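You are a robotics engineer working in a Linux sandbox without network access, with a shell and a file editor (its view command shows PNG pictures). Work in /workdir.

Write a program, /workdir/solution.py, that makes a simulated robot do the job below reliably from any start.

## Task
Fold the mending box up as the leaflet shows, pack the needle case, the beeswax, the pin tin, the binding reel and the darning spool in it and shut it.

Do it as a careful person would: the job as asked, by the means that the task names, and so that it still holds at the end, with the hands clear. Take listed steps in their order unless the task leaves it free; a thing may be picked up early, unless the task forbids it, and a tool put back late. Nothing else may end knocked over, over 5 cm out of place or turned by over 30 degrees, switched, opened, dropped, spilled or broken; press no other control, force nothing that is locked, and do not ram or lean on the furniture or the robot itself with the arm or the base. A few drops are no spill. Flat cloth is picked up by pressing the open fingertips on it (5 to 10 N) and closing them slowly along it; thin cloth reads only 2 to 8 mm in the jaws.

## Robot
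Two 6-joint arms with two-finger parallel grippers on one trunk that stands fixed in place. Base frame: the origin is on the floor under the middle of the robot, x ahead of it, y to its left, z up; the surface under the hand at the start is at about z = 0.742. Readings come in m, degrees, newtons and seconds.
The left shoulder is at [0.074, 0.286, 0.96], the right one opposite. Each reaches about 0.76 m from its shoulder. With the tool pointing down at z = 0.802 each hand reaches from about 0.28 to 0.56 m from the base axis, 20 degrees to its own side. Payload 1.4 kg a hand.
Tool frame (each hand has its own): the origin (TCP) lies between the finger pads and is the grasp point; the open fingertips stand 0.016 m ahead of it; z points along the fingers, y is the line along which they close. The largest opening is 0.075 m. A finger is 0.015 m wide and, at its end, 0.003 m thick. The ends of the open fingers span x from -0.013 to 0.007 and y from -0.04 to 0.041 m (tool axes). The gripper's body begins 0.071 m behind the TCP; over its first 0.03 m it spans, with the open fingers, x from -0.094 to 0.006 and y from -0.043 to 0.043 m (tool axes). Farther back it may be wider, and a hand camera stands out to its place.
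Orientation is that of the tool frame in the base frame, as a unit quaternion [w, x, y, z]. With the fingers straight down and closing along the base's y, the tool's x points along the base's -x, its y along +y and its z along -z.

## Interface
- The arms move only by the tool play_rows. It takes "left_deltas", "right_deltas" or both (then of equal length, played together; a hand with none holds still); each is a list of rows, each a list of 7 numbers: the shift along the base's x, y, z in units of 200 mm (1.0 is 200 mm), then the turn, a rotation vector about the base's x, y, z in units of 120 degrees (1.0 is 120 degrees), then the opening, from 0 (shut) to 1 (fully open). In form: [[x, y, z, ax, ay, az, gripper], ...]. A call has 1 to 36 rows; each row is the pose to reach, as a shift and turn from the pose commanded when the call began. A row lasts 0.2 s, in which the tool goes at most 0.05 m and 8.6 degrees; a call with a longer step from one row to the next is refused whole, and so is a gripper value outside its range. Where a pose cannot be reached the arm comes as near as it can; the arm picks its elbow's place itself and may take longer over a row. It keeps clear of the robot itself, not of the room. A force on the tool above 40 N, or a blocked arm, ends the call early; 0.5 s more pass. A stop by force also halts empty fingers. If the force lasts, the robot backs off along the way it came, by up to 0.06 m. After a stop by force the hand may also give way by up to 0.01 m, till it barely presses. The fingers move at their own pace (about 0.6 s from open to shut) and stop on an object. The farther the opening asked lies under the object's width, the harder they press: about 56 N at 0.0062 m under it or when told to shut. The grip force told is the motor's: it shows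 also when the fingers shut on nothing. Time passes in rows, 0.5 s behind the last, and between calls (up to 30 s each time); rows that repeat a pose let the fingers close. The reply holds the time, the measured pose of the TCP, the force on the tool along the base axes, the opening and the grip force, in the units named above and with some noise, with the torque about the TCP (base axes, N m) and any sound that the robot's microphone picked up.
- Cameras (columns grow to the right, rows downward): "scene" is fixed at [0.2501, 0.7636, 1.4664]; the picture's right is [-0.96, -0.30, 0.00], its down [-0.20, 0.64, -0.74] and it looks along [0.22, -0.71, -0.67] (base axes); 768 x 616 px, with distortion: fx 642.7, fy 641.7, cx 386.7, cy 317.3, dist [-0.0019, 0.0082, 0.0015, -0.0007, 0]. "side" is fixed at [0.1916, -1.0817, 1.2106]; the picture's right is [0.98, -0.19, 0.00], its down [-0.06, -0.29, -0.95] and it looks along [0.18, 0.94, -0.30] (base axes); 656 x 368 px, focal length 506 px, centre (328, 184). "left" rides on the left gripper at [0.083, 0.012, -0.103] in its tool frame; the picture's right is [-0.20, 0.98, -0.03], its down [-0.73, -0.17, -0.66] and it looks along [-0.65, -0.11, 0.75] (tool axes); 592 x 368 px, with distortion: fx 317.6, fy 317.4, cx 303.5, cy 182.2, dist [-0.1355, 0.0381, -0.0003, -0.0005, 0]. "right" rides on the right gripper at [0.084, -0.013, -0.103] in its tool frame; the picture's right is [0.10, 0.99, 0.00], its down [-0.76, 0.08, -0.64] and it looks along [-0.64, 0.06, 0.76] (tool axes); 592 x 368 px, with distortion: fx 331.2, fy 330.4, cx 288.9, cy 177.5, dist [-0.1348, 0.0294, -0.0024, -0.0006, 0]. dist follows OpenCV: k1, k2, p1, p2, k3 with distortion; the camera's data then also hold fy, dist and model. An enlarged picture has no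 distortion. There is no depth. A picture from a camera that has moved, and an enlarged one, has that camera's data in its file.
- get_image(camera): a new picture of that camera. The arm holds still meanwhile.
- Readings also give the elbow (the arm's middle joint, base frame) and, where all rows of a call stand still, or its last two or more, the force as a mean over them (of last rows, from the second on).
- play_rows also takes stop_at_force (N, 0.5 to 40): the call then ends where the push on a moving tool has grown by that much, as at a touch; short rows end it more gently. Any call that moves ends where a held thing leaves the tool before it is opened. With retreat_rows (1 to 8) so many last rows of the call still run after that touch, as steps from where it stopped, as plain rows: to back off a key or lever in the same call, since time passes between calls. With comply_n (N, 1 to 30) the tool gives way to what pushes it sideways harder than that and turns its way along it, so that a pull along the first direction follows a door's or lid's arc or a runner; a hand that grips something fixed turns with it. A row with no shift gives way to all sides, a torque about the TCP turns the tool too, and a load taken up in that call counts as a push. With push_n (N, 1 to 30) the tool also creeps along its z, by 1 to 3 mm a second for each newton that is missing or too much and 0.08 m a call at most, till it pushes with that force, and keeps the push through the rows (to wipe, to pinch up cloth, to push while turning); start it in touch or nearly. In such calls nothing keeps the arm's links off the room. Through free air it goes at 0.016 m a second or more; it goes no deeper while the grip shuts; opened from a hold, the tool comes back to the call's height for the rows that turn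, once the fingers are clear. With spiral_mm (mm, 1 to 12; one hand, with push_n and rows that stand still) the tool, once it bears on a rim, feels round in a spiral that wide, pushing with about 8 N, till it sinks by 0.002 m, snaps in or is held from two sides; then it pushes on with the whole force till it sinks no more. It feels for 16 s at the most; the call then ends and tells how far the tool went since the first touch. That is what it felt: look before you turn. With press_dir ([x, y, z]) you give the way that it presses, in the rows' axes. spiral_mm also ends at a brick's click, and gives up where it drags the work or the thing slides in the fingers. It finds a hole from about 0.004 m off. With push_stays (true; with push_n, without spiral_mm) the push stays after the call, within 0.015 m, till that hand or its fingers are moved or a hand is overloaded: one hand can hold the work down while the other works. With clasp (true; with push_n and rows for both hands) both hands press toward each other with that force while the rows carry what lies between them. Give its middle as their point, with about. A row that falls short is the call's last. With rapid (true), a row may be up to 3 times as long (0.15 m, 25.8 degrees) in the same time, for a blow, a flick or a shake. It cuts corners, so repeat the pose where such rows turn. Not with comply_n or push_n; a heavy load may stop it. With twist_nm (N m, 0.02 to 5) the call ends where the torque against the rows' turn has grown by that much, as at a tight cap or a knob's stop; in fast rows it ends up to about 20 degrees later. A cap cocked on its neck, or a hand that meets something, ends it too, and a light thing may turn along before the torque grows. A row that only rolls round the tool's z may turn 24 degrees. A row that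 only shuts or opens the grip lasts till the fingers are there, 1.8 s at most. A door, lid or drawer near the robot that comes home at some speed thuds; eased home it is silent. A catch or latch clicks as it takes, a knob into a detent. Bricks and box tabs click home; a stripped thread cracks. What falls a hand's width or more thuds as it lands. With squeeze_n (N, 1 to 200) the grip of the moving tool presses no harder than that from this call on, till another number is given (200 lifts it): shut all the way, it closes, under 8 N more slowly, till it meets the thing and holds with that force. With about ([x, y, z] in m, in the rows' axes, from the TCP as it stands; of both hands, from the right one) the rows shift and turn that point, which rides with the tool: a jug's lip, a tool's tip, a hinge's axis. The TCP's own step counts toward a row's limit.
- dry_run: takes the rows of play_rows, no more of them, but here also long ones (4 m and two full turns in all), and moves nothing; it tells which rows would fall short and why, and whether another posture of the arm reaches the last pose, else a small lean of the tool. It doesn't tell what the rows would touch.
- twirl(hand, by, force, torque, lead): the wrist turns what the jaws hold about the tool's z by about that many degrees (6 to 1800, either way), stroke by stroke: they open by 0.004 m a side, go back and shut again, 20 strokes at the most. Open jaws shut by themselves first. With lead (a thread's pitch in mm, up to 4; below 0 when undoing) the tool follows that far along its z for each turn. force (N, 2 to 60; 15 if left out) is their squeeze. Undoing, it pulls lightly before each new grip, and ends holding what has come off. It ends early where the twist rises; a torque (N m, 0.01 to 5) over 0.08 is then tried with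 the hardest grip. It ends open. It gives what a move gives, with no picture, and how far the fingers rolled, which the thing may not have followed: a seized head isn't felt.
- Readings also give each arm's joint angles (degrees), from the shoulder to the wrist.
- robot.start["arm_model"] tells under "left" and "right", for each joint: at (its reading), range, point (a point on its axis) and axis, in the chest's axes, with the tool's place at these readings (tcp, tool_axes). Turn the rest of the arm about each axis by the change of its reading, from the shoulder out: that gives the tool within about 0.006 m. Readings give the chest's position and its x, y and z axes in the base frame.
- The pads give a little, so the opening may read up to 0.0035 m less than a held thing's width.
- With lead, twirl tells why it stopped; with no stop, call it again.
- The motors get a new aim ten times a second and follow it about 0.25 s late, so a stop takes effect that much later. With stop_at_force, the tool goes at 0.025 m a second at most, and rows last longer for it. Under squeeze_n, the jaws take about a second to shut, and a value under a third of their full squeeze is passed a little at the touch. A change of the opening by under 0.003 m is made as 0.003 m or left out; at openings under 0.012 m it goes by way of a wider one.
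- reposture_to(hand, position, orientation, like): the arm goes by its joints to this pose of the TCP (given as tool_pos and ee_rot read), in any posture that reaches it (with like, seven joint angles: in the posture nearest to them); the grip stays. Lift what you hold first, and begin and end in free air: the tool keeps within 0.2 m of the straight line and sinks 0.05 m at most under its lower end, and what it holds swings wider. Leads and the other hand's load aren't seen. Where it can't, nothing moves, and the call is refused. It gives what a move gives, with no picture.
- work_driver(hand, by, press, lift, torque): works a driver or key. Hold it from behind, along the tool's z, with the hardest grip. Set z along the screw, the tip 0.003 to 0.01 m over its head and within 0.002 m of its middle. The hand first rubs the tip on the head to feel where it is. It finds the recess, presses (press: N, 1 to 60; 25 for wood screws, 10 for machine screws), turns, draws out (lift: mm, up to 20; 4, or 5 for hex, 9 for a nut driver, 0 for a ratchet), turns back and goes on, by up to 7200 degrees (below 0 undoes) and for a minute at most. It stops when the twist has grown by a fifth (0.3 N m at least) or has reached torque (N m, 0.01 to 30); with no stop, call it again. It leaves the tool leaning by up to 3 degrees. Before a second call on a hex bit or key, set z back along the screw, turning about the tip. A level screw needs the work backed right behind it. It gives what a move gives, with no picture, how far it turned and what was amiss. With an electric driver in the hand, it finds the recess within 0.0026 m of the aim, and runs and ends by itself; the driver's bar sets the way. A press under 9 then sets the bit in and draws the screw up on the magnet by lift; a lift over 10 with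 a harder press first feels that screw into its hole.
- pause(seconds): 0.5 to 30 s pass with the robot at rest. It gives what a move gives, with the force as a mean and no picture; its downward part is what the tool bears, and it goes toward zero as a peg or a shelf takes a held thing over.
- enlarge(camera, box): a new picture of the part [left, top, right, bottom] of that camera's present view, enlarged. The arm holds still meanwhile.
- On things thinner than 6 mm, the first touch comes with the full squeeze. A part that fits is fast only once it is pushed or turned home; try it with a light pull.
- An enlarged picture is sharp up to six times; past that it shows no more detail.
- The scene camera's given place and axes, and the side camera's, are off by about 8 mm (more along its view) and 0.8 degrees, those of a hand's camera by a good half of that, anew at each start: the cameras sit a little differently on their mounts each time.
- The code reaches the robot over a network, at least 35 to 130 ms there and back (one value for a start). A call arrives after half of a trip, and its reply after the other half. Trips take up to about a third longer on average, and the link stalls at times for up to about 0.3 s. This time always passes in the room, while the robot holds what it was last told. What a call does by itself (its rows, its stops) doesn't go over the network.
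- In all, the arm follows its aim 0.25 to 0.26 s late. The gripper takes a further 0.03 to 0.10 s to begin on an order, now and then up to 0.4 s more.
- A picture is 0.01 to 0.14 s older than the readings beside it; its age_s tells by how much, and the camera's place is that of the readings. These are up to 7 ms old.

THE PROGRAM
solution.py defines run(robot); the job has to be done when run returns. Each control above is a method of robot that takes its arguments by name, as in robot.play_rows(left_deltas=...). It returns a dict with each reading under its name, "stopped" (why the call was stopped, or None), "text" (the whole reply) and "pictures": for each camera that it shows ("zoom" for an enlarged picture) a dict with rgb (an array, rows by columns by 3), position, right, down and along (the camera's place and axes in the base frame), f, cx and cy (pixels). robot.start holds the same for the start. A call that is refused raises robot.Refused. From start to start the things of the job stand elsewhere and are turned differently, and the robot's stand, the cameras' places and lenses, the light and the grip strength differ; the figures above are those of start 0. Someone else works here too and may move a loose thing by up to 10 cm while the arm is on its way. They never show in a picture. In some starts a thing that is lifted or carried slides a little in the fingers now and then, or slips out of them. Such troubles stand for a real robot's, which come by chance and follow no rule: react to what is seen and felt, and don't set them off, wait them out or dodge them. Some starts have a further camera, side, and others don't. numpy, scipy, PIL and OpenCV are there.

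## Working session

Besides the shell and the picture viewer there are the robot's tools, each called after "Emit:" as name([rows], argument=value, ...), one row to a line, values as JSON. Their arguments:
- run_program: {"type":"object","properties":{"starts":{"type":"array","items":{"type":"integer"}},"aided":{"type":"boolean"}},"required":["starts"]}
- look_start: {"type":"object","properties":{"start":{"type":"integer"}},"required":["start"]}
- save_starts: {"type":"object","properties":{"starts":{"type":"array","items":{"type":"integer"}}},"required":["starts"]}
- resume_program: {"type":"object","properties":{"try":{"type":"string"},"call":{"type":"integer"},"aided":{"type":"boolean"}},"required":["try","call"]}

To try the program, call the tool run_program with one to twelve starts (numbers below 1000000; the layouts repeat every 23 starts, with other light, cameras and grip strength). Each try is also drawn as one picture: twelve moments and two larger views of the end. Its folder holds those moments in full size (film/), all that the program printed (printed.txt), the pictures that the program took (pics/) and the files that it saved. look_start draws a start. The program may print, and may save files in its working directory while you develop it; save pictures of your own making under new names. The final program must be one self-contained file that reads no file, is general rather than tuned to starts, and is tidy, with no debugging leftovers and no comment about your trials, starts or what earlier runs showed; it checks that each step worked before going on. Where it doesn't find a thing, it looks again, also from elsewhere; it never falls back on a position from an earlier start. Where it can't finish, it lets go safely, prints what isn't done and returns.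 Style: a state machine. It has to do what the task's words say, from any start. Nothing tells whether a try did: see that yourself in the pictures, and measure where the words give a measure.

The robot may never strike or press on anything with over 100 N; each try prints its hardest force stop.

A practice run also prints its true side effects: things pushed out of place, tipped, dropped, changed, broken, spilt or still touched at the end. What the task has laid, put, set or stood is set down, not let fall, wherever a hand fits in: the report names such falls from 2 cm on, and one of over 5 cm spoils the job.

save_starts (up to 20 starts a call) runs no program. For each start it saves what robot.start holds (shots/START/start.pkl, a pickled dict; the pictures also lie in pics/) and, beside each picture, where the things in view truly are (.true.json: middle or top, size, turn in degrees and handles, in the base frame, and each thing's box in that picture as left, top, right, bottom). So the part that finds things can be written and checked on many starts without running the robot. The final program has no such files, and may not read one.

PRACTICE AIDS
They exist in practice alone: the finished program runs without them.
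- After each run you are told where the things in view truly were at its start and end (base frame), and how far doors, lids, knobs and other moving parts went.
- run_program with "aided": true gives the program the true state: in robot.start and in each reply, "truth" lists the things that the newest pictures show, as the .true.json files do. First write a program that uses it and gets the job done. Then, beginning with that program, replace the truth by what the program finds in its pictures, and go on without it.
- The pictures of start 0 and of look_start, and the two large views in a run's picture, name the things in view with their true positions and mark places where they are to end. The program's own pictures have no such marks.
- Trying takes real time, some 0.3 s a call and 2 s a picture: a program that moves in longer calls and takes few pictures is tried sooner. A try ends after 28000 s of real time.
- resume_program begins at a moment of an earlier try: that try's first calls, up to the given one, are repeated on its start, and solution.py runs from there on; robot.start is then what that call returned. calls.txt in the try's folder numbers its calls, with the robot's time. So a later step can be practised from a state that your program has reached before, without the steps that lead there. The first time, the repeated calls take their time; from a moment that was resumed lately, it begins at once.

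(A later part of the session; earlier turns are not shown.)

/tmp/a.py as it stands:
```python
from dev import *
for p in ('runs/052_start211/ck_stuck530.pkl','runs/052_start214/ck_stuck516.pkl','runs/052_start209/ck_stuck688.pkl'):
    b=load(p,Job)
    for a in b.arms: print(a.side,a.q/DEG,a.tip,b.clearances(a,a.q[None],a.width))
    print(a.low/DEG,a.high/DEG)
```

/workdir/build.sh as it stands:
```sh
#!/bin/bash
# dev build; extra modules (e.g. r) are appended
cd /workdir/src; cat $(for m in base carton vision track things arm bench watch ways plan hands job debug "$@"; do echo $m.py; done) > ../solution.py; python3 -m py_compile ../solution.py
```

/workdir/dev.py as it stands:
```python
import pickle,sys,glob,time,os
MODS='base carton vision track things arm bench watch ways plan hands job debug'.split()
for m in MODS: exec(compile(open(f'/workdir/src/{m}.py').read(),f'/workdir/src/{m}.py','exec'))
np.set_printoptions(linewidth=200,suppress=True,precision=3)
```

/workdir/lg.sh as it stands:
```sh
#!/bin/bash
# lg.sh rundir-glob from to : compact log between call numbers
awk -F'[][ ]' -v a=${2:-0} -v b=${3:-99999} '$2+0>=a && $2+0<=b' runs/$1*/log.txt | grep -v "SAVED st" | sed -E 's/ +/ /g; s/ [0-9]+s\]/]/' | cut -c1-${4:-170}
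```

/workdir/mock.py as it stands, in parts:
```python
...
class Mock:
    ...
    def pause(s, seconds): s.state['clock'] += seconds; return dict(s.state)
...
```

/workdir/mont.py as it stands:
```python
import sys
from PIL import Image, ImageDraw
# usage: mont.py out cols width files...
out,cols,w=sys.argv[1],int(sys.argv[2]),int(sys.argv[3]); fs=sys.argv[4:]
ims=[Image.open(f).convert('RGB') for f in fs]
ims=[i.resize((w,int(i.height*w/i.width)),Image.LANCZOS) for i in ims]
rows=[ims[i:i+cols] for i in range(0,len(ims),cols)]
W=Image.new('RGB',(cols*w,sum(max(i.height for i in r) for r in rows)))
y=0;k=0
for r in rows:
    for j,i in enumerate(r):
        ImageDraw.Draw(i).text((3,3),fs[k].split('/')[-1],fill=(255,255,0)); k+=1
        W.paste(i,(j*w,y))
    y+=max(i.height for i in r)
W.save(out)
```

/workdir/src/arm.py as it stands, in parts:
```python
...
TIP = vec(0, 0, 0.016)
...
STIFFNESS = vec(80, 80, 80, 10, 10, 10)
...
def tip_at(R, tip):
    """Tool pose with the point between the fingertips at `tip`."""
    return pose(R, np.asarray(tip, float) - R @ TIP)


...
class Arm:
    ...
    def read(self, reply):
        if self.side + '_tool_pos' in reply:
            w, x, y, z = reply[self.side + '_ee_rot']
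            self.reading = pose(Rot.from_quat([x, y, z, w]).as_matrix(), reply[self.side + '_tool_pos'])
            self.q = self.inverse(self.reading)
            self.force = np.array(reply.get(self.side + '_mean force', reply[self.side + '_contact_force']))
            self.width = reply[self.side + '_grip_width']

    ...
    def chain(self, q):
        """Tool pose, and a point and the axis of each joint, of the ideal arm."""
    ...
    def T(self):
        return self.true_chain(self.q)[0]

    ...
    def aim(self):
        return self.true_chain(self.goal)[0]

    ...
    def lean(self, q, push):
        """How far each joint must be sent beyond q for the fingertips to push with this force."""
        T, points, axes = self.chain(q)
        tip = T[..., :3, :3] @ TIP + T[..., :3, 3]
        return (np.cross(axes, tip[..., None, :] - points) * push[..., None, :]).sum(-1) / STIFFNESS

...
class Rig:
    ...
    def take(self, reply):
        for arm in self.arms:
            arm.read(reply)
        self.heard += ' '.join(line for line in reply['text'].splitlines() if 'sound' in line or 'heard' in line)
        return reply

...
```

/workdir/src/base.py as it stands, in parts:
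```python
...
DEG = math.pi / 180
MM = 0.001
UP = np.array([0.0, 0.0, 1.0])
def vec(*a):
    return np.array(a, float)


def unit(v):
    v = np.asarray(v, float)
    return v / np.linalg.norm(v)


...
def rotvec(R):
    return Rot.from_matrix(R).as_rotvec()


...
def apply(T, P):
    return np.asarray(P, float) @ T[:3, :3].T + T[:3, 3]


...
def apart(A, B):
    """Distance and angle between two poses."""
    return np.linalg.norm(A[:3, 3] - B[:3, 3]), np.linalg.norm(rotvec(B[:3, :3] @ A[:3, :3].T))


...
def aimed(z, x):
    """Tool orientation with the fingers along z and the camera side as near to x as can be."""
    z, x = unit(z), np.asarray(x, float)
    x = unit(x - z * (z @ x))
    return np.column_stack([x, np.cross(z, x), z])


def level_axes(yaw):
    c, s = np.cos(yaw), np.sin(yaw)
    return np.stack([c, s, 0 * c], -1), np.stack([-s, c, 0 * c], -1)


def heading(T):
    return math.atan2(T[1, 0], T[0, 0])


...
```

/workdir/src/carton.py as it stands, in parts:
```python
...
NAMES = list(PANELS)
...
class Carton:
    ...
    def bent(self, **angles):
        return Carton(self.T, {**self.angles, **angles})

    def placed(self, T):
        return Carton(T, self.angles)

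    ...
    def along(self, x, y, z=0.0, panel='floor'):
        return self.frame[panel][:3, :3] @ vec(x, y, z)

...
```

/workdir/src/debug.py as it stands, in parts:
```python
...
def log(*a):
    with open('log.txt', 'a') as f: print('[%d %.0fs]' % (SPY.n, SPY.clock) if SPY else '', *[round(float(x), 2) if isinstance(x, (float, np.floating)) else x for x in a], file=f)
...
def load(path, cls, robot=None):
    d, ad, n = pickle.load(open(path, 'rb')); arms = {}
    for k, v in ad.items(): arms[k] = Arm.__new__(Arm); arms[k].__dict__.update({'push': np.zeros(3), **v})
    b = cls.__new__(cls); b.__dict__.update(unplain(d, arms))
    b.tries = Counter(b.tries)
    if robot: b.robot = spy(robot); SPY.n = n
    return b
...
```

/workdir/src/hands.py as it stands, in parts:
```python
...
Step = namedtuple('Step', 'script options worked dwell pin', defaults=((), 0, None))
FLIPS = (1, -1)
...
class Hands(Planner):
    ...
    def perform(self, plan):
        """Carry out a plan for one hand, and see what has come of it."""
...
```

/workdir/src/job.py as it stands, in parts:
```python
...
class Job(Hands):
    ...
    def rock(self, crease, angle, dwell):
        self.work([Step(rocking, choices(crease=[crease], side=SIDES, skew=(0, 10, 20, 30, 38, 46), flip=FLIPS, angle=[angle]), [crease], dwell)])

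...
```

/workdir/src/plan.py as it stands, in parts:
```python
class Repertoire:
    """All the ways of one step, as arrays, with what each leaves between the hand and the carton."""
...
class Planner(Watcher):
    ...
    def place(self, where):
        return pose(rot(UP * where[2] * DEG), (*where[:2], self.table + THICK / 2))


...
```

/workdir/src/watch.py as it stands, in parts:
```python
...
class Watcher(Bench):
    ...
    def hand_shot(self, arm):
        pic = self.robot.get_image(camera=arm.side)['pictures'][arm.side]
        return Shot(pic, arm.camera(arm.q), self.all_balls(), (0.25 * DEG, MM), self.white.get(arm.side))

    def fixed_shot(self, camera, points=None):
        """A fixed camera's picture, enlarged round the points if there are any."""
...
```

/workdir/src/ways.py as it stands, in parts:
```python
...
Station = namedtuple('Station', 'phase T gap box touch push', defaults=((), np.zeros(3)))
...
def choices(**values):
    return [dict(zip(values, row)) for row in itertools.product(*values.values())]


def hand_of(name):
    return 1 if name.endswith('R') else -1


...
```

View /workdir/runs/052_start211/film.png

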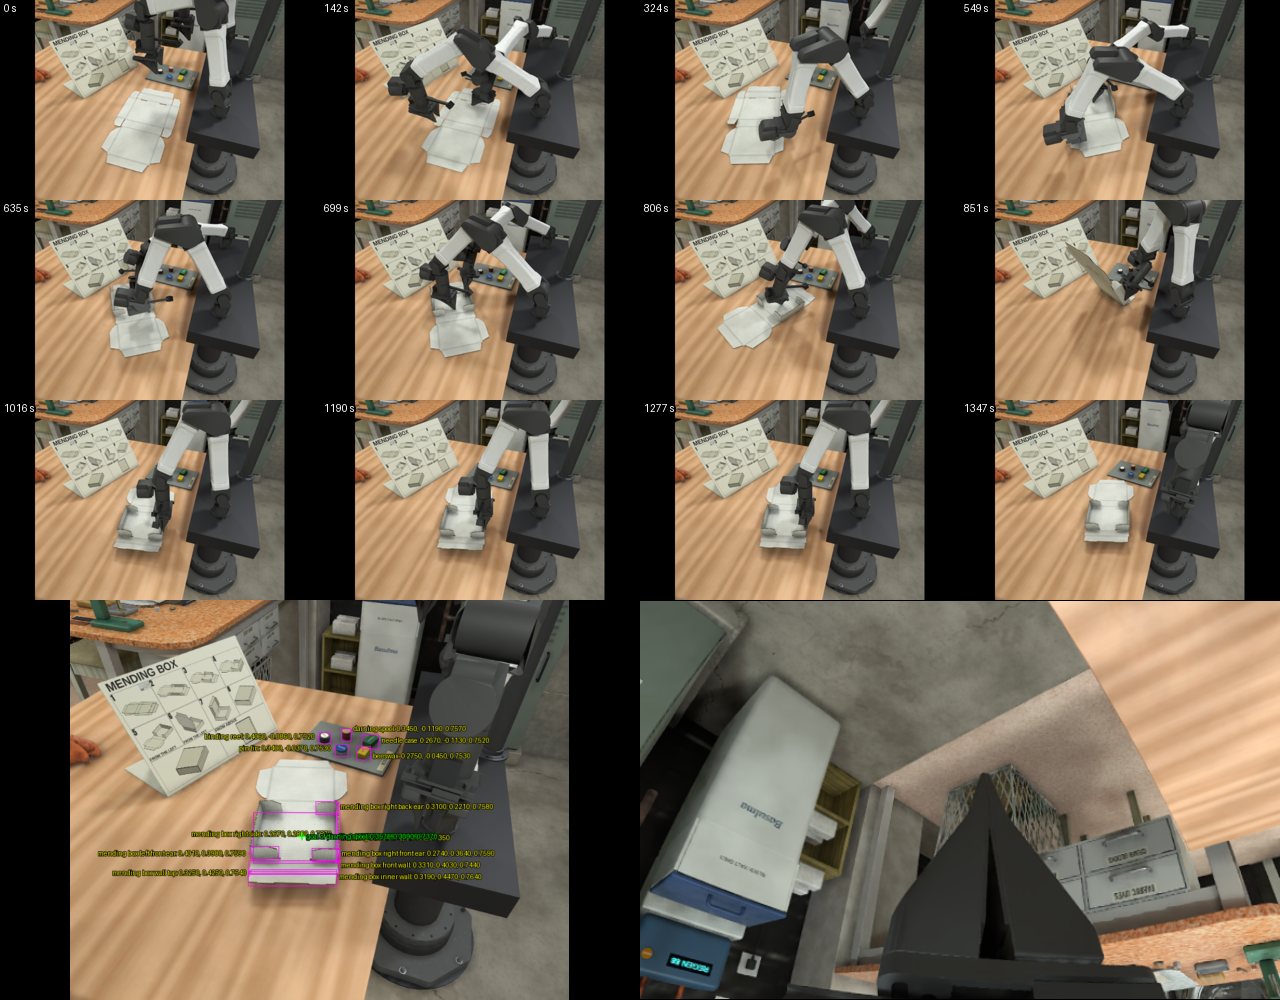

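```bash
cd /workdir && cat > py.sh <<'EOF'
#!/bin/bash
cd /workdir; cat > /workdir/_t.py; python3 /workdir/_t.py "$@"
EOF
chmod +x py.sh; ./py.sh < /tmp/a.py; grep -n "def lean" -A8 src/arm.py; grep -n "^KP\|^GIVE\|^FRICTION\|^STIFF" src/arm.py; ./lg.sh 052_start209 684 700 200 | head -9
```

```text
left [-80.034 -27.364 113.759  69.581  89.955   0.352] [0.096 0.495 1.02 ] [[0.042 0.207 0.178 0.209]]
right [  59.397   76.454   56.541   -5.696   47.633 -104.125] [0.337 0.331 0.744] [[ 0.08   0.207  0.    -0.002]]
[-146.5  -86.5   27.   -86.5   12.  -116.5] [171.5 116.5 173.5  86.5 168.  116.5]
left [-21.623  30.64  119.973  31.665  89.75  -39.573] [0.32  0.434 0.751] [[ 0.058  0.088  0.018 -0.004]]
right [  64.42    84.244   31.021   36.986   49.333 -112.648] [0.264 0.335 0.731] [[ 0.061  0.088 -0.005 -0.003]]
[-146.5  -86.5   27.   -86.5   12.  -116.5] [171.5 116.5 173.5  86.5 168.  116.5]
left [ -4.64   26.208 130.152  15.056  47.857 -69.083] [0.385 0.227 0.748] [[0.147 0.039 0.008 0.005]]
right [ 55.251  62.554  56.828  43.131 104.542  54.872] [0.397 0.13  0.744] [[ 0.067  0.039  0.005 -0.003]]
[-146.5  -86.5   27.   -86.5   12.  -116.5] [171.5 116.5 173.5  86.5 168.  116.5]
131:    def lean(self, q, push):
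132-        """How far each joint must be sent beyond q for the fingertips to push with this force."""
133-        T, points, axes = self.chain(q)
134-        tip = T[..., :3, :3] @ TIP + T[..., :3, 3]
135-        return (np.cross(axes, tip[..., None, :] - points) * push[..., None, :]).sum(-1) / STIFFNESS
136-
137-    def hand_shape(self):
138-        """Balls that cover the shut hand: x, y, z and radius in the tool frame, and which way each goes as it opens."""
139-        balls = []
11:FRICTION = vec(0.13, 0.22, 0.22, 0.15, 0.15, 0.18) * DEG
12:STIFFNESS = vec(80, 80, 80, 10, 10, 10)
13:GIVE = 0.45 * MM  # how far the fingertips yield to each newton without the readings showing it
[684] . lock err [-5.18 -7.29 -9.47] F 15.6 w 16.0 earR=90/100 front=90/90 inner=102/90 top=78/90
[687] . lock err [ -7.35 -9.01 -10.31] F 20.6 w 16.2 earR=90/100 front=90/90 inner=101/90 top=79/90
[688] REPLY ['stopped in row 3 (right hand): the arm was blocked (hand on something outside); the commanded pose is now the measured one']
[688] STUCK lock the front wall the move was cut short: stopped in row 3 (right hand): the arm was blocked (hand on something outside); the commanded pose is now the measured one
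[688] SAVED clear_hands
[691] astray left [15.88 4.5 ] [0. 0. 0.]
[696] astray right [27.78 6.45] [0. 0. 0.]
[700] survey (0.376 0.163 -3) front=90 inner=98 699 0.91 ERR 0.5mm 0.3 
[700] SAVED raise_back
```

```bash
cd /workdir && ./py.sh <<'EOF'
from dev import *
for p,ex in (('runs/052_start211/ck_stuck530.pkl',[0]),('runs/052_start214/ck_stuck516.pkl',[0,7.5]),('runs/052_start209/ck_stuck688.pkl',[0,7.5,6.5,9.5])):
    b=load(p,Job); a=b.right
    for e in ex:
        F=-25*UP+b.box.along(0,e); l=a.lean(a.q,F)
        print(e,l/DEG,l*STIFFNESS,np.divide(apart(a.chain(a.q)[0],a.chain(a.q+l)[0]),(MM,DEG)))
EOF
./lg.sh 052_start209 640 684 150 | grep -v "glance\|\. r[ao]"; ./lg.sh 052_start214 574 700 150 | grep -v glance | head -14
```

```text
0 [ 0.    12.035  7.44  27.991  7.933  5.484] [ 0.    16.805 10.388  4.885  1.385  0.957] [306.384  51.622]
0 [ 0.    11.388  6.685 18.068 11.148  4.11 ] [ 0.    15.901  9.334  3.154  1.946  0.717] [243.952  40.173]
7.5 [-0.19  12.588  8.024 26.656 10.732  5.514] [-0.265 17.576 11.204  4.652  1.873  0.962] [286.909  51.728]
0 [ 0.     9.508  5.314  7.715 -1.493 -0.682] [ 0.    13.276  7.419  1.347 -0.261 -0.119] [145.513  22.757]
7.5 [ 1.759  8.626  3.898 -1.232 -6.215  1.198] [ 2.456 12.044  5.442 -0.215 -1.085  0.209] [111.665  12.868]
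6.5 [ 1.524  8.743  4.086 -0.039 -5.586  0.947] [ 2.128 12.208  5.706 -0.007 -0.975  0.165] [115.353  13.908]
9.5 [ 2.228  8.39   3.52  -3.618 -7.475  1.699] [ 3.11  11.715  4.915 -0.632 -1.305  0.296] [105.449  11.292]
[676] . press err [-3.47 -0.02 -1.47] F 0.0 w 8.4 earR=90/100 front=90/90 inner=110/90 top=70/90
[681] . lock err [-4.25 -6.93 -3.89] F 12.6 w 16.0 earR=90/100 front=90/90 inner=106/90 top=75/90
[684] . lock err [-5.18 -7.29 -9.47] F 15.6 w 16.0 earR=90/100 front=90/90 inner=102/90 top=78/90
[574] REPLY ['heard: click, click']
[575] . bend err [ 9.7 -4.01 2.42] F 0.0 w 2.8 back=8/90
[582] survey (0.231 0.325 -23) back=-0 543 0.92 ERR 1.1mm 0.4 
[582] == rocking left crease=back side=sideR skew=46 flip=1 angle=90 0.7
[591] . grip err [ 1.19 -0.55 0.5 ] F 0.0 w 2.1 
[593] . bend err [ 7.88 -4.28 2.51] F 0.0 w 2.4 back=8/90
[600] survey (0.243 0.331 -22) back=-0 525 0.86 ERR 0.3mm 0.4 
[600] == rocking left crease=back side=sideR skew=46 flip=1 angle=90 0.39
[609] . grip err [ 0.83 -1.26 -0.98] F 0.0 w 2.1 
[611] . bend err [6.11 3.68 4.64] F 0.0 w 2.1 back=17/90
[618] survey (0.258 0.340 -22) back=3 524 0.81 ERR 0.9mm 0.3 
[618] place [ 0.22 0.32 -22.5 ] 0.66 2.42 0.02
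[618] == carrying left panel=sideR along=-40 twist=0 skew=0 flip=1 1.0
[628] . grip err [-0.87 0.66 -1.1 ] F 0.0 w 2.1 
```

```bash
cd /workdir && for n in 207 208 209 215; do echo $n; grep -h "heard" runs/052_start$n/log.txt | cut -c1-70 | tr '\n' ' '; echo;  grep -h -A7 "crease=back" runs/052_start$n/log.txt | grep "==\|bend\|survey" | sed -E 's/ +/ /g' | cut -c1-100 | head -3; done; ./lg.sh 052_start209 1060 1200 130 | grep -v "glance" | head -40; ls runs/052_start214/pics | tail -3; grep -c "image\|enlarge" <(head -575 runs/052_start214/calls.txt)
```

```text
207
[644 1039s]   REPLY ['heard: click, click'] 
[674 1087s] == rocking left crease=back side=sideL skew=46 flip=-1 angle=90 0.74
[685 1102s] . bend err [1.21 3.7 2.14] F 0.0 w 2.0 back=82/90 lid=8/-1
[692 1123s] survey (0.380 0.238 -22) back=36 655 0.80 ERR 1.1mm 0.7 
208
[564 947s]   REPLY ['heard: click, click'] 
[594 997s] == rocking left crease=back side=sideL skew=38 flip=-1 angle=90 0.6
[610 1016s] . bend err [4.22 1.56 4.63] F 0.0 w 2.1 back=83/90 lid=6/-0
[617 1037s] survey (0.422 0.241 -15) back=37 677 0.89 ERR 0.1mm 0.3 
209
[1035 1718s]   REPLY ['heard: click, click'] 
[718 1199s] == rocking left crease=back side=sideL skew=46 flip=-1 angle=90 0.73
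[729 1214s] . bend err [2.42 1. 2.57] F 0.0 w 2.0 back=85/90 lid=4/-0
[736 1234s] survey (0.383 0.279 -15) back=38 620 0.85 ERR 0.6mm 0.1 
215
[544 916s]   REPLY ['heard: click, click'] 
[571 964s] == rocking left crease=back side=sideL skew=46 flip=-1 angle=90 0.65
[585 981s] . bend err [2.24 0.64 3.67] F 0.0 w 2.0 back=84/90 lid=6/0
[592 1001s] survey (0.379 0.277 -15) back=37 621 0.82 ERR 0.4mm 0.5 
[1061] . lower err [ 3.01 -8.16 8.68] F 3.3 w 0.0 back=91/90 lid=49/50
[1063] . lower err [ 3.93 -7.71 4.67] F 3.6 w 0.0 back=91/90 lid=59/58
[1067] lowered 93 0.64 ERR 1.1mm 1.0 flap-40
[1067] == tucking left x=0 skew=0 flip=-1 1.0
[1087] . tuck err [ 0.31 -1.06 1.99] F 4.0 w 43.6 back=77/90 flap=126/70 lid=62/63 rearR=88/-21
[1093] . tuck err [-2.16 0.93 0.25] F 4.6 w 44.0 back=49/90 lid=33/65 rearR=88/-21 wingL=88/95
[1099] . tuck err [-1.43 -0.19 0.72] F 5.0 w 44.0 back=49/90 lid=33/68 rearR=88/-21 wingL=88/95
[1105] . tuck err [-1.56 0.65 0.71] F 5.2 w 44.0 back=49/90 lid=33/72 rearR=88/-21 wingL=88/95
[1111] . tuck err [-0.28 0.56 0.63] F 5.2 w 44.0 back=49/90 lid=33/78 rearR=88/-21 wingL=88/95
[1113] . free err [ 0.28 -2.92 -2.35] F 2.0 w 47.2 back=49/90 lid=33/79 rearR=88/-21
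[1115] . free err [-0.67 -2.22 -2.23] F 2.0 w 54.0 back=49/90 lid=33/79 rearR=88/-21
[1117] . free err [-1.49 -0.2 -2.16] F 2.0 w 51.2 back=49/90 lid=33/79 rearR=88/-21 wingL=88/95
[1119] . shut err [ 1.8 -2.17 -6.43] F 4.0 w 51.2 back=49/90 lid=33/90
[1121] . press err [ 5.13 -5.05 -18.98] F 12.0 w 51.2 back=49/90 lid=33/90
[1132] survey (0.387 0.319 -154) back=-8 lid=78 433 0.68 rearR back lid wingL wingR ERR 1.2mm 0.2 flap+17 rearR-109
[1134] survey (0.387 0.318 -154) back=15 lid=61 528 0.71 rearR back lid ERR 0.8mm 0.2 flap+18 lid+34 rearR-91 back-23 wingL+5
[1140] survey (0.391 0.312 -162) back=87 lid=-22 562 0.66 rearR back lid wingL wingR flap ERR 2.4mm 0.3 wingR-5 flap+20 lid-44 rea
[1142] survey (0.390 0.312 -161) back=89 lid=98 495 0.54 rearR lid flap ERR 11.7mm 11.7 wingR+6 rearR-113 lid+71 back+52 flap+19
[1144] survey (0.389 0.312 -161) back=89 lid=100 495 0.50 rearR lid wingR flap ERR 10.9mm 11.7 wingR+7 rearR-113 lid+73 flap+19 ba
[1144] STUCK shut the lid the box is not to be made out
[1151] survey (0.380 0.308 -173) back=-5 lid=83 flap=114 515 0.65 back lid wingL wingR flap ERR 1.8mm 0.3 rearR-83
[1153] survey (0.379 0.310 -173) back=94 lid=87 flap=115 509 0.75 rearR flap ERR 0.8mm 0.2 lid+61 flap+49 wingL+7 rearL-12 back+56
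[1159] survey (0.370 0.286 178) back=99 lid=83 flap=80 628 0.69 rearR back ERR 2.3mm 0.4 wingR+7 flap+20 lid+61 rearR-81 back+71 w
[1161] survey (0.370 0.287 178) back=98 lid=83 flap=80 706 0.68 rearR back ERR 1.5mm 0.4 rearR-79 lid+59 flap+20 back+64
[1163] survey (0.371 0.291 178) back=88 lid=90 flap=84 799 0.66 rearR lid flap ERR 2.6mm 0.4 wingR+12 flap+24 rearR-81 lid+66 back
[1165] END | TRUE [0.361, 0.295, 0.747] 177.0 0 earL=89.5 earR=89.5 front=89.4 inner=98.2 rearR=88.2 sideR=88.6 top=80.7 wingR=78.
710_zoom.png
711_scene.json
711_scene.png
217
```

```bash
cd /workdir && ls runs/052_start214/pics/*scene.png | tail -22 | tr '\n' ' ' | sed 's#runs/052_start214/pics/##g'; sed -n '571,576p' runs/052_start214/calls.txt; grep -c "" runs/052_start214/calls.txt; awk '$1>=570 && /get_image/' runs/052_start214/calls.txt | wc -l
```

```text
538_scene.png 541_scene.png 543_scene.png 545_scene.png 547_scene.png 549_scene.png 551_scene.png 553_scene.png 578_scene.png 593_scene.png 611_scene.png 613_scene.png 629_scene.png 631_scene.png 647_scene.png 649_scene.png 666_scene.png 682_scene.png 684_scene.png 701_scene.png 703_scene.png 711_scene.png 571 985.0 s play_rows
572 986.4 s play_rows
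573 986.5 s get_image
574 990.0 s play_rows
575 990.1 s get_image
576 1000.7 s pause
673
17
```

```bash
cd /workdir/runs/052_start214/pics && python3 ../../../mont.py /workdir/pics/m.png 2 560 611_scene.png 613_scene.png
```

```text
(no output)
```

View /workdir/pics/m.png

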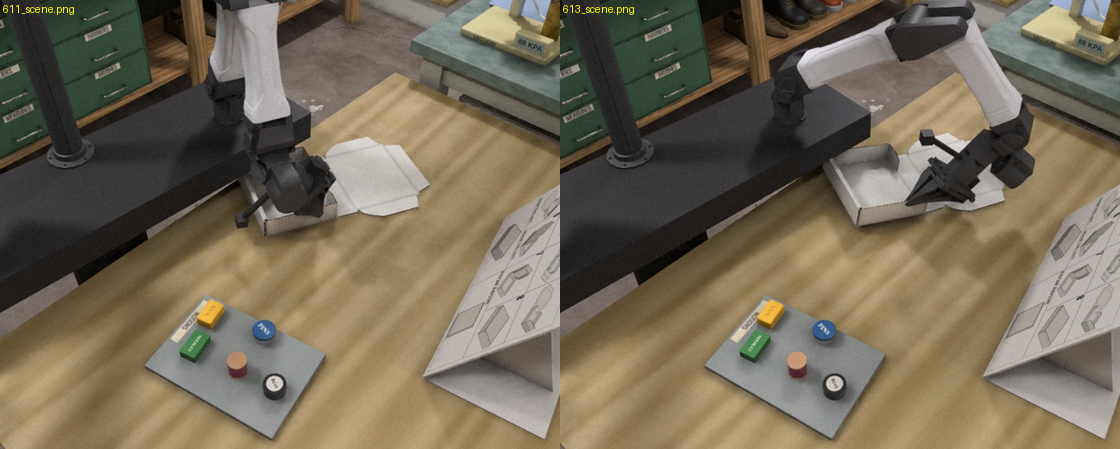

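```bash
cd /workdir
cat > src/x.py <<'EOF'

def dragging(box, panel, spot, roll, gap, force, route):
    def at(phase, state, height, push=np.zeros(3)):
        R = state.T[:3, :3] @ aimed(-UP, level_axes(roll * DEG)[0])
        return Station(phase, tip_at(R, state.at(*spot, height)), gap, state, NAMES, push)

    way = [at('over', box, 50), at('near', box, 10), at('meet', box, 0), at('meet', box, 0, -force * UP)]
    for before, state in zip([box] + route, route):
        step = state.at(*spot) - before.at(*spot)
        way.append(at('drag', state, 0, 0.55 * force * unit(step) - force * UP))
    return way + [at('leave', route[-1], height) for height in (2, 50)], 0

def towing(box, ear, flip, route):
    def at(phase, state, height, gap):
        R = aimed(-UP, flip * state.along(1, 0))
        return Station(phase, tip_at(R, state.at(hand_of(ear) * 114, -97 if ear.startswith('ear') else 93, height)), gap, state, NAMES)
    way = [at('over', box, 55, 0.052), at('near', box, 28, 0.052), at('meet', box, 4, 0.052), at('nip', box, 4, 0.0)]
    way += [at('carry', state, 5, 0.0) for state in route]
    return way + [at('open', route[-1], 5, 0.05), at('leave', route[-1], 55, 0.05)], 0

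class X(Job):
    def go(s, arm, way, *phases, **o):
        if 'nip' in phases: o['squeeze_n'] = 6
        if 'leave' in phases: o['squeeze_n'] = 200
        super().go(arm, way, *phases, **o)
        if 'nip' in phases: s.take(s.robot.pause(seconds=1)); log('nip', arm.width / MM)
        if phases[0] in ('drag', 'carry'): log('lag', (arm.tip - apply(arm.aim, TIP)) / MM, rotvec(arm.T[:3, :3] @ arm.aim[:3, :3].T) / DEG)
    def settle(s, *a, free=None, **k):
        if not free: super().settle(*a, **k)

def run(robot):
    b = load('/workdir/runs/052_start213/ck_stuck244.pkl', X, robot); b.box = b.box.bent()
    def test(script, d, **o):
        here = vec(*b.box.T[:2, 3], heading(b.box.T) / DEG)
        route = [b.box.placed(b.place(here + np.array(d) * t)) for t in (.25, .5, .75, 1)]
        plan = b.plan(Repertoire(b.box, Step(script, choices(route=[route], **o))))
        if not plan: return log('RESULT no plan', o)
        b.perform(plan)
        log('RESULT', script.__name__, {k: v for k, v in plan.option.items() if k != 'route'}, d, (vec(*b.box.T[:2, 3], heading(b.box.T) / DEG) - here) * (1000, 1000, 1))
    test(towing, (0.05, 0, 20), ear=['rearL'], flip=FLIPS)
    test(towing, (0.0, -0.02, 20), ear=['rearR'], flip=FLIPS)
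    test(dragging, (0, 0, -20), panel=['earL'], spot=[(-113, -100)], roll=(90, 270), gap=[0.036], force=[10])
    test(dragging, (0.04, 0.04, 0), panel=['earL'], spot=[(-113, -100)], roll=(90, 270), gap=[0.036], force=[10])
    test(dragging, (-0.04, -0.04, -20), panel=['earR'], spot=[(113, -100)], roll=(90, 270), gap=[0.036], force=[10])
    test(dragging, (0, 0, 20), panel=['sideL'], spot=[(-113, -10)], roll=(90, 270), gap=[0.068], force=[10])
    test(dragging, (0, 0, 20), panel=['wingL'], spot=[(-105, 205)], roll=(90, 270), gap=[0.068], force=[10])
    test(dragging, (0.04, -0.02, 0), panel=['floor'], spot=[(0, 0)], roll=(0, 90, 180, 270), gap=[0.0], force=[6])
    print(*[l for l in open('log.txt') if 'RESULT' in l or 'lag' in l or 'nip' in l or 'REPLY' in l])
EOF
./build.sh x
```

```text
(no output)
```

Emit:
resume_program(try="052_start213", call=244, aided=true)

```text
start 213: the program ran to its end; ended at 462 s after 62 calls; force stops 0; side effects: none; picture: runs/053_start213/film.png
truly, at the start (base frame, m): mending box middle [0.344, 0.243, 0.74], turned -102.0 degrees; needle case middle [0.4, -0.188, 0.756], turned -132.0 degrees; mending box inside top [0.346, 0.243, 0.742], turned -102.0 degrees; beeswax middle [0.408, -0.084, 0.757], turned 165.0 degrees; pin tin middle [0.487, -0.129, 0.758], turned 168.0 degrees; binding reel middle [0.539, -0.154, 0.758], turned -106.0 degrees; darning spool middle [0.471, -0.178, 0.763], turned -79.0 degrees; mending box right side middle [0.32, 0.133, 0.74], turned to 0.0 degrees (shut 90.0, open 0.0); mending box right front ear middle [0.222, 0.154, 0.74], turned to -0.0 degrees (shut 90.0, open 0.0); mending box right back ear middle [0.416, 0.112, 0.74], turned to 0.0 degrees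 (shut 90.0, open 0.0); mending box front wall middle [0.248, 0.264, 0.74], turned to -0.0 degrees (shut 90.0, open 0.0); mending box back wall middle [0.44, 0.223, 0.74], turned to -0.0 degrees (shut 90.0, open 0.0); mending box wall top middle [0.224, 0.27, 0.74], turned to -0.0 degrees (shut 90.0, open 0.0); mending box inner wall middle [0.2, 0.275, 0.74], turned to 0.0 degrees (shut 90.0, open 0.0); mending box right lid wing middle [0.512, 0.101, 0.74], turned to 0.0 degrees (shut 90.0, open 0.0); mending box lid middle [0.531, 0.203, 0.74], turned to 0.0 degrees (shut 90.0, open 0.0)
truly, at the end (base frame, m): mending box middle [0.358, 0.213, 0.74], turned -51.0 degrees; needle case middle [0.4, -0.188, 0.756], turned -132.0 degrees; mending box inside top [0.36, 0.214, 0.742], turned -51.0 degrees; beeswax middle [0.408, -0.084, 0.757], turned 165.0 degrees; pin tin middle [0.487, -0.129, 0.758], turned 168.0 degrees; binding reel middle [0.539, -0.154, 0.758], turned -106.0 degrees; darning spool middle [0.471, -0.178, 0.763], turned -79.0 degrees; mending box left side middle [0.287, 0.301, 0.74], turned to 0.0 degrees (shut 90.0, open 0.0); mending box left back ear middle [0.361, 0.36, 0.752], turned to 28.8 degrees (shut 90.0, open 0.0); mending box left front ear middle [0.209, 0.238, 0.74], turned to 0.0 degrees (shut 90.0, open 0.0); mending box left lid wing middle [0.444, 0.415, 0.74], turned to 0.1 degrees (shut 90.0, open 0.0); mending box back wall middle [0.435, 0.275, 0.74], turned to 0.0 degrees (shut 90.0, open 0.0); mending box front wall middle [0.282, 0.151, 0.74], turned to 0.0 degrees (shut 90.0, open 0.0); mending box wall top middle [0.262, 0.136, 0.74], turned to 0.0 degrees (shut 90.0, open 0.0); mending box inner wall middle [0.243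, 0.12, 0.74], turned to -0.0 degrees (shut 90.0, open 0.0); mending box lid middle [0.507, 0.333, 0.74], turned to -0.0 degrees (shut 90.0, open 0.0)
truly, parts that move: mending box right side turns from 90 (shut) to 0 (open) degrees: 0 at the start, 0 to 0.1 on the way, 0 at the end; mending box right front ear turns from 90 (shut) to 0 (open) degrees: -0 at the start, -0 to -0 on the way, 0 at the end; mending box right back ear turns from 90 (shut) to 0 (open) degrees: 0 at the start, 0 to 67.2 on the way, 30.6 at the end; mending box front wall turns from 90 (shut) to 0 (open) degrees: -0 at the start, -0 to -0 on the way, 0 at the end; mending box back wall turns from 90 (shut) to 0 (open) degrees: -0 at the start, -0.1 to -0 on the way, 0 at the end; mending box wall top turns from 90 (shut) to 0 (open) degrees: -0 at the start, -0 to -0 on the way, 0 at the end; mending box inner wall turns from 90 (shut) to 0 (open) degrees: 0 at the start, 0 to 0 on the way, -0 at the end; mending box right lid wing turns from 90 (shut) to 0 (open) degrees: 0 at the start, 0 to 0 on the way, 0 at the end
[253 392s] nip 27.7
 [254 394s] lag [-3.05 -4.88  8.84] [-1.12  1.03 -0.67]
 [259 400s] RESULT towing {'ear': 'rearL', 'flip': 1} (0.05, 0, 20) [35.73 -5.15 17.94]
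 [270 416s] nip 27.4
 [271 418s] lag [-1.29 -2.46 11.8 ] [-0.34  0.34 -0.37]
 [276 424s] RESULT towing {'ear': 'rearR', 'flip': -1} (0.0, -0.02, 20) [-11.42 -25.65  18.22]
 [276 424s] RESULT no plan {'panel': ['earL'], 'spot': [(-113, -100)], 'roll': (90, 270), 'gap': [0.036], 'force': [10]}
 [276 424s] RESULT no plan {'panel': ['earL'], 'spot': [(-113, -100)], 'roll': (90, 270), 'gap': [0.036], 'force': [10]}
 [276 424s] RESULT no plan {'panel': ['earR'], 'spot': [(113, -100)], 'roll': (90, 270), 'gap': [0.036], 'force': [10]}
 [276 424s] RESULT no plan {'panel': ['sideL'], 'spot': [(-113, -10)], 'roll': (90, 270), 'gap': [0.068], 'force': [10]}
 [287 438s] lag [-19.21  -3.78  -2.44] [-1.56  3.64 -0.18]
 [291 443s] RESULT dragging {'panel': 'wingL', 'spot': (-105, 205), 'roll': 270, 'gap': 0.068, 'force': 10} (0, 0, 20) [-31.53   8.4   10.58]
 [302 457s] lag [ 7.36 -3.45 -0.93] [-0.95 -1.55 -0.19]
 [306 462s] RESULT dragging {'panel': 'floor', 'spot': (0, 0), 'roll': 180, 'gap': 0.0, 'force': 6} (0.04, -0.02, 0) [ 32.43 -15.2    2.37]
```

```bash
cd /workdir && python3 - <<'EOF'
s=open('src/x.py').read()
s=s.replace("        if phases[0] in ('drag', 'carry'): log('lag',","        if phases[0] in ('meet', 'nip'): s.hand_shot(arm); s.fixed_shot('scene', arm.tip + 0.05 * np.vstack([np.eye(3), -np.eye(3)]))\n        if phases[0] in ('meet', 'nip', 'carry'): log('lag',")
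i=s.index("    test(towing, (0.0, -0.02"); j=s.index("    print(*[l")
open('src/x.py','w').write(s[:i]+s[j:])
EOF
./build.sh x
```

```text
(no output)
```

Emit:
resume_program(try="052_start213", call=244, aided=true)

```text
start 213: the program ran to its end; ended at 401 s after 19 calls; force stops 0; side effects: none; picture: runs/054_start213/film.png
truly, at the start (base frame, m): mending box middle [0.344, 0.243, 0.74], turned -102.0 degrees; needle case middle [0.4, -0.188, 0.756], turned -132.0 degrees; mending box inside top [0.346, 0.243, 0.742], turned -102.0 degrees; beeswax middle [0.408, -0.084, 0.757], turned 165.0 degrees; pin tin middle [0.487, -0.129, 0.758], turned 168.0 degrees; binding reel middle [0.539, -0.154, 0.758], turned -106.0 degrees; darning spool middle [0.471, -0.178, 0.763], turned -79.0 degrees; mending box right side middle [0.32, 0.133, 0.74], turned to 0.0 degrees (shut 90.0, open 0.0); mending box right front ear middle [0.222, 0.154, 0.74], turned to -0.0 degrees (shut 90.0, open 0.0); mending box right back ear middle [0.416, 0.112, 0.74], turned to 0.0 degrees (shut 90.0, open 0.0); mending box front wall middle [0.248, 0.264, 0.74], turned to -0.0 degrees (shut 90.0, open 0.0); mending box back wall middle [0.44, 0.223, 0.74], turned to -0.0 degrees (shut 90.0, open 0.0); mending box wall top middle [0.224, 0.27, 0.74], turned to -0.0 degrees (shut 90.0, open 0.0); mending box inner wall middle [0.2, 0.275, 0.74], turned to 0.0 degrees (shut 90.0, open 0.0); mending box right lid wing middle [0.512, 0.101, 0.74], turned to 0.0 degrees (shut 90.0, open 0.0); mending box lid middle [0.531, 0.203, 0.74], turned to 0.0 degrees (shut 90.0, open 0.0)
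truly, at the end (base frame, m): mending box middle [0.368, 0.244, 0.74], turned -82.0 degrees; needle case middle [0.4, -0.188, 0.756], turned -132.0 degrees; mending box inside top [0.369, 0.244, 0.742], turned -82.0 degrees; beeswax middle [0.408, -0.084, 0.757], turned 165.0 degrees; pin tin middle [0.487, -0.129, 0.758], turned 168.0 degrees; binding reel middle [0.539, -0.154, 0.758], turned -106.0 degrees; darning spool middle [0.471, -0.178, 0.763], turned -79.0 degrees; mending box left front ear middle [0.252, 0.342, 0.74], turned to 0.0 degrees (shut 90.0, open 0.0); mending box left side middle [0.352, 0.356, 0.74], turned to -0.0 degrees (shut 90.0, open 0.0); mending box inner wall middle [0.222, 0.223, 0.74], turned to -0.0 degrees (shut 90.0, open 0.0); mending box wall top middle [0.246, 0.227, 0.74], turned to 0.0 degrees (shut 90.0, open 0.0); mending box front wall middle [0.27, 0.23, 0.74], turned to -0.0 degrees (shut 90.0, open 0.0); mending box left back ear middle [0.446, 0.369, 0.752], turned to 27.7 degrees (shut 90.0, open 0.0); mending box back wall middle [0.465, 0.258, 0.74], turned to -0.0 degrees (shut 90.0, open 0.0); mending box right front ear middle [0.284, 0.118, 0.74], turned to -0.0 degrees (shut 90.0, open 0.0); mending box right side middle [0.384, 0.132, 0.74], turned to 0.1 degrees (shut 90.0, open 0.0)
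truly, parts that move: mending box right side turns from 90 (shut) to 0 (open) degrees: 0 at the start, 0 to 0.1 on the way, 0.1 at the end; mending box right front ear turns from 90 (shut) to 0 (open) degrees: -0 at the start, -0 to -0 on the way, -0 at the end; mending box right back ear turns from 90 (shut) to 0 (open) degrees: 0 at the start, 0 to 30.8 on the way, 30.6 at the end; mending box front wall turns from 90 (shut) to 0 (open) degrees: -0 at the start, -0 to -0 on the way, -0 at the end; mending box back wall turns from 90 (shut) to 0 (open) degrees: -0 at the start, -0 to -0 on the way, -0 at the end; mending box wall top turns from 90 (shut) to 0 (open) degrees: -0 at the start, -0 to -0 on the way, 0 at the end; mending box inner wall turns from 90 (shut) to 0 (open) degrees: 0 at the start, 0 to 0 on the way, -0 at the end; mending box right lid wing turns from 90 (shut) to 0 (open) degrees: 0 at the start, 0 to 0 on the way, 0 at the end
[253 379s] lag [-0.25  0.64 -0.2 ] [ 0.35 -0.04 -0.06]
 [255 392s] nip 29.4
 [257 392s] lag [1.22 0.08 3.1 ] [ 0.01 -0.15  0.04]
 [258 395s] lag [-2.54 -4.65  5.  ] [-1.36  0.77 -0.65]
 [263 400s] RESULT towing {'ear': 'rearL', 'flip': 1} (0.05, 0, 20) [34.87 -6.95 18.37]
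```

```bash
cd /workdir/runs/054*/pics && ls *.png | tr '\n' ' '; python3 ../../../mont.py /workdir/pics/m.png 2 450 $(ls *_left.png | tail -2) $(ls *_zoom.png | sed -n '2,3p')
```

```text
281_zoom.png 283_zoom.png 284_zoom.png 285_left.png 289_left.png 290_zoom.png 294_left.png 295_zoom.png 300_zoom.png 301_zoom.png 
```

View /workdir/pics/m.png

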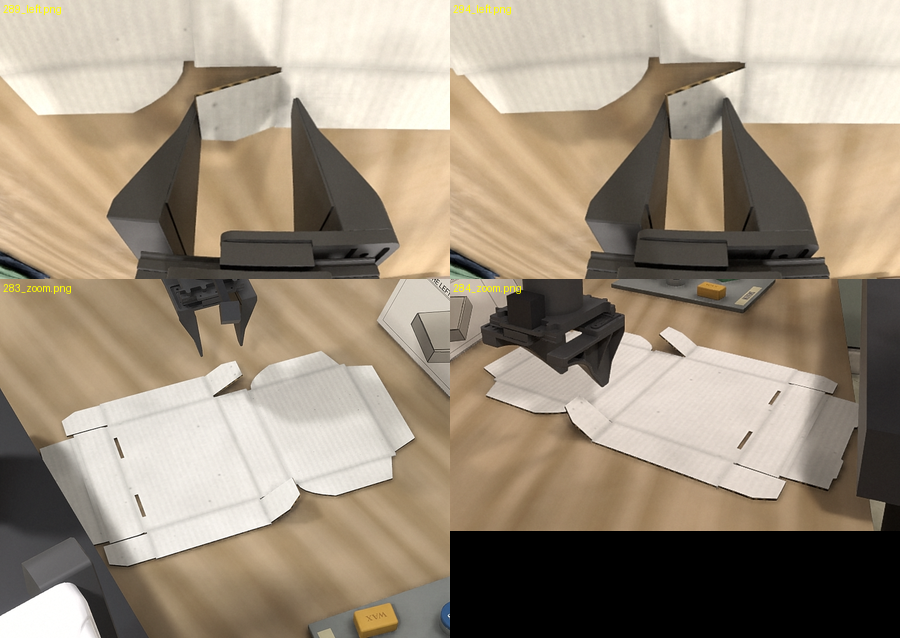

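```bash
cd /workdir && python3 - <<'EOF'
s=open('src/x.py').read()
s=s.replace("flip * state.along(1, 0)","flip * state.along(0, 1)").replace("in ('meet', 'nip', 'carry'): log","in ('drag', 'carry'): log").replace("if phases[0] in ('meet', 'nip'): s.hand","if 0: s.hand")
s=s.replace("    print(*[l","""    test(towing, (0.0, -0.02, 30), ear=['rearR'], flip=[1])
    test(dragging, (0, 0, 20), panel=['earL'], spot=[(-113, -100)], roll=(0, 180), gap=[0.036], force=[10])
    test(dragging, (0, 0, -20), panel=['wingL'], spot=[(-105, 205)], roll=(0, 180), gap=[0.068], force=[10])
    test(towing, (0.0, 0.03, -30), ear=['rearR'], flip=[-1])
    print(*[l""")
open('src/x.py','w').write(s)
EOF
./build.sh x
```

```text
(no output)
```

Emit:
resume_program(try="052_start213", call=244, aided=true)

```text
start 213: the program ran to its end; ended at 427 s after 41 calls; force stops 0; side effects: none; picture: runs/055_start213/film.png
truly, at the start (base frame, m): mending box middle [0.344, 0.243, 0.74], turned -102.0 degrees; needle case middle [0.4, -0.188, 0.756], turned -132.0 degrees; mending box inside top [0.346, 0.243, 0.742], turned -102.0 degrees; beeswax middle [0.408, -0.084, 0.757], turned 165.0 degrees; pin tin middle [0.487, -0.129, 0.758], turned 168.0 degrees; binding reel middle [0.539, -0.154, 0.758], turned -106.0 degrees; darning spool middle [0.471, -0.178, 0.763], turned -79.0 degrees; mending box right side middle [0.32, 0.133, 0.74], turned to 0.0 degrees (shut 90.0, open 0.0); mending box right front ear middle [0.222, 0.154, 0.74], turned to -0.0 degrees (shut 90.0, open 0.0); mending box right back ear middle [0.416, 0.112, 0.74], turned to 0.0 degrees (shut 90.0, open 0.0); mending box front wall middle [0.248, 0.264, 0.74], turned to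 -0.0 degrees (shut 90.0, open 0.0); mending box back wall middle [0.44, 0.223, 0.74], turned to -0.0 degrees (shut 90.0, open 0.0); mending box wall top middle [0.224, 0.27, 0.74], turned to -0.0 degrees (shut 90.0, open 0.0); mending box inner wall middle [0.2, 0.275, 0.74], turned to 0.0 degrees (shut 90.0, open 0.0); mending box right lid wing middle [0.512, 0.101, 0.74], turned to 0.0 degrees (shut 90.0, open 0.0); mending box lid middle [0.531, 0.203, 0.74], turned to 0.0 degrees (shut 90.0, open 0.0)
truly, at the end (base frame, m): mending box middle [0.384, 0.281, 0.74], turned -110.0 degrees; needle case middle [0.4, -0.188, 0.756], turned -132.0 degrees; mending box inside top [0.386, 0.28, 0.742], turned -110.0 degrees; beeswax middle [0.408, -0.084, 0.757], turned 165.0 degrees; pin tin middle [0.487, -0.129, 0.758], turned 168.0 degrees; binding reel middle [0.539, -0.154, 0.758], turned -106.0 degrees; darning spool middle [0.471, -0.178, 0.763], turned -79.0 degrees; mending box inner wall middle [0.246, 0.331, 0.74], turned to -0.0 degrees (shut 90.0, open 0.0); mending box wall top middle [0.269, 0.322, 0.74], turned to -0.0 degrees (shut 90.0, open 0.0); mending box left front ear middle [0.328, 0.421, 0.74], turned to 0.1 degrees (shut 90.0, open 0.0); mending box front wall middle [0.292, 0.314, 0.74], turned to -0.0 degrees (shut 90.0, open 0.0); mending box right front ear middle [0.252, 0.208, 0.74], turned to 0.1 degrees (shut 90.0, open 0.0); mending box left side middle [0.423, 0.387, 0.74], turned to -0.1 degrees (shut 90.0, open 0.0); mending box right side middle [0.346, 0.174, 0.74], turned to -0.2 degrees (shut 90.0, open 0.0); mending box left back ear middle [0.512, 0.354, 0.752], turned to 28.4 degrees (shut 90.0, open 0.0); mending box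 back wall middle [0.477, 0.247, 0.74], turned to -0.2 degrees (shut 90.0, open 0.0)
truly, parts that move: mending box right side turns from 90 (shut) to 0 (open) degrees: 0 at the start, -0.3 to 0.1 on the way, -0.2 at the end; mending box right front ear turns from 90 (shut) to 0 (open) degrees: -0 at the start, -0 to 0.1 on the way, 0.1 at the end; mending box right back ear turns from 90 (shut) to 0 (open) degrees: 0 at the start, 0 to 30.8 on the way, 30.5 at the end; mending box front wall turns from 90 (shut) to 0 (open) degrees: -0 at the start, -0 to -0 on the way, -0 at the end; mending box back wall turns from 90 (shut) to 0 (open) degrees: -0 at the start, -0.3 to -0 on the way, -0.2 at the end; mending box wall top turns from 90 (shut) to 0 (open) degrees: -0 at the start, -0 to -0 on the way, -0 at the end; mending box inner wall turns from 90 (shut) to 0 (open) degrees: 0 at the start, 0 to 0 on the way, -0 at the end; mending box right lid wing turns from 90 (shut) to 0 (open) degrees: 0 at the start, 0 to 0 on the way, 0 at the end
[253 382s] nip 37.1
 [254 384s] lag [ 0.23  0.36 -0.91] [ 0.29 -0.29 -0.32]
 [263 390s] RESULT towing {'ear': 'rearL', 'flip': -1} (0.05, 0, 20) [48.17  0.02 19.82]
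 [263 390s] RESULT no plan {'ear': ['rearR'], 'flip': [1]}
 [263 390s] RESULT no plan {'panel': ['earL'], 'spot': [(-113, -100)], 'roll': (0, 180), 'gap': [0.036], 'force': [10]}
 [263 390s] RESULT no plan {'panel': ['wingL'], 'spot': [(-105, 205)], 'roll': (0, 180), 'gap': [0.068], 'force': [10]}
 [275 412s] nip 37.2
 [276 415s] lag [ 0.48  0.6  -1.35] [ 0.27 -0.02 -0.08]
 [285 421s] RESULT towing {'ear': 'rearR', 'flip': -1} (0.0, 0.03, -30) [  3.76  29.63 -29.53]
```

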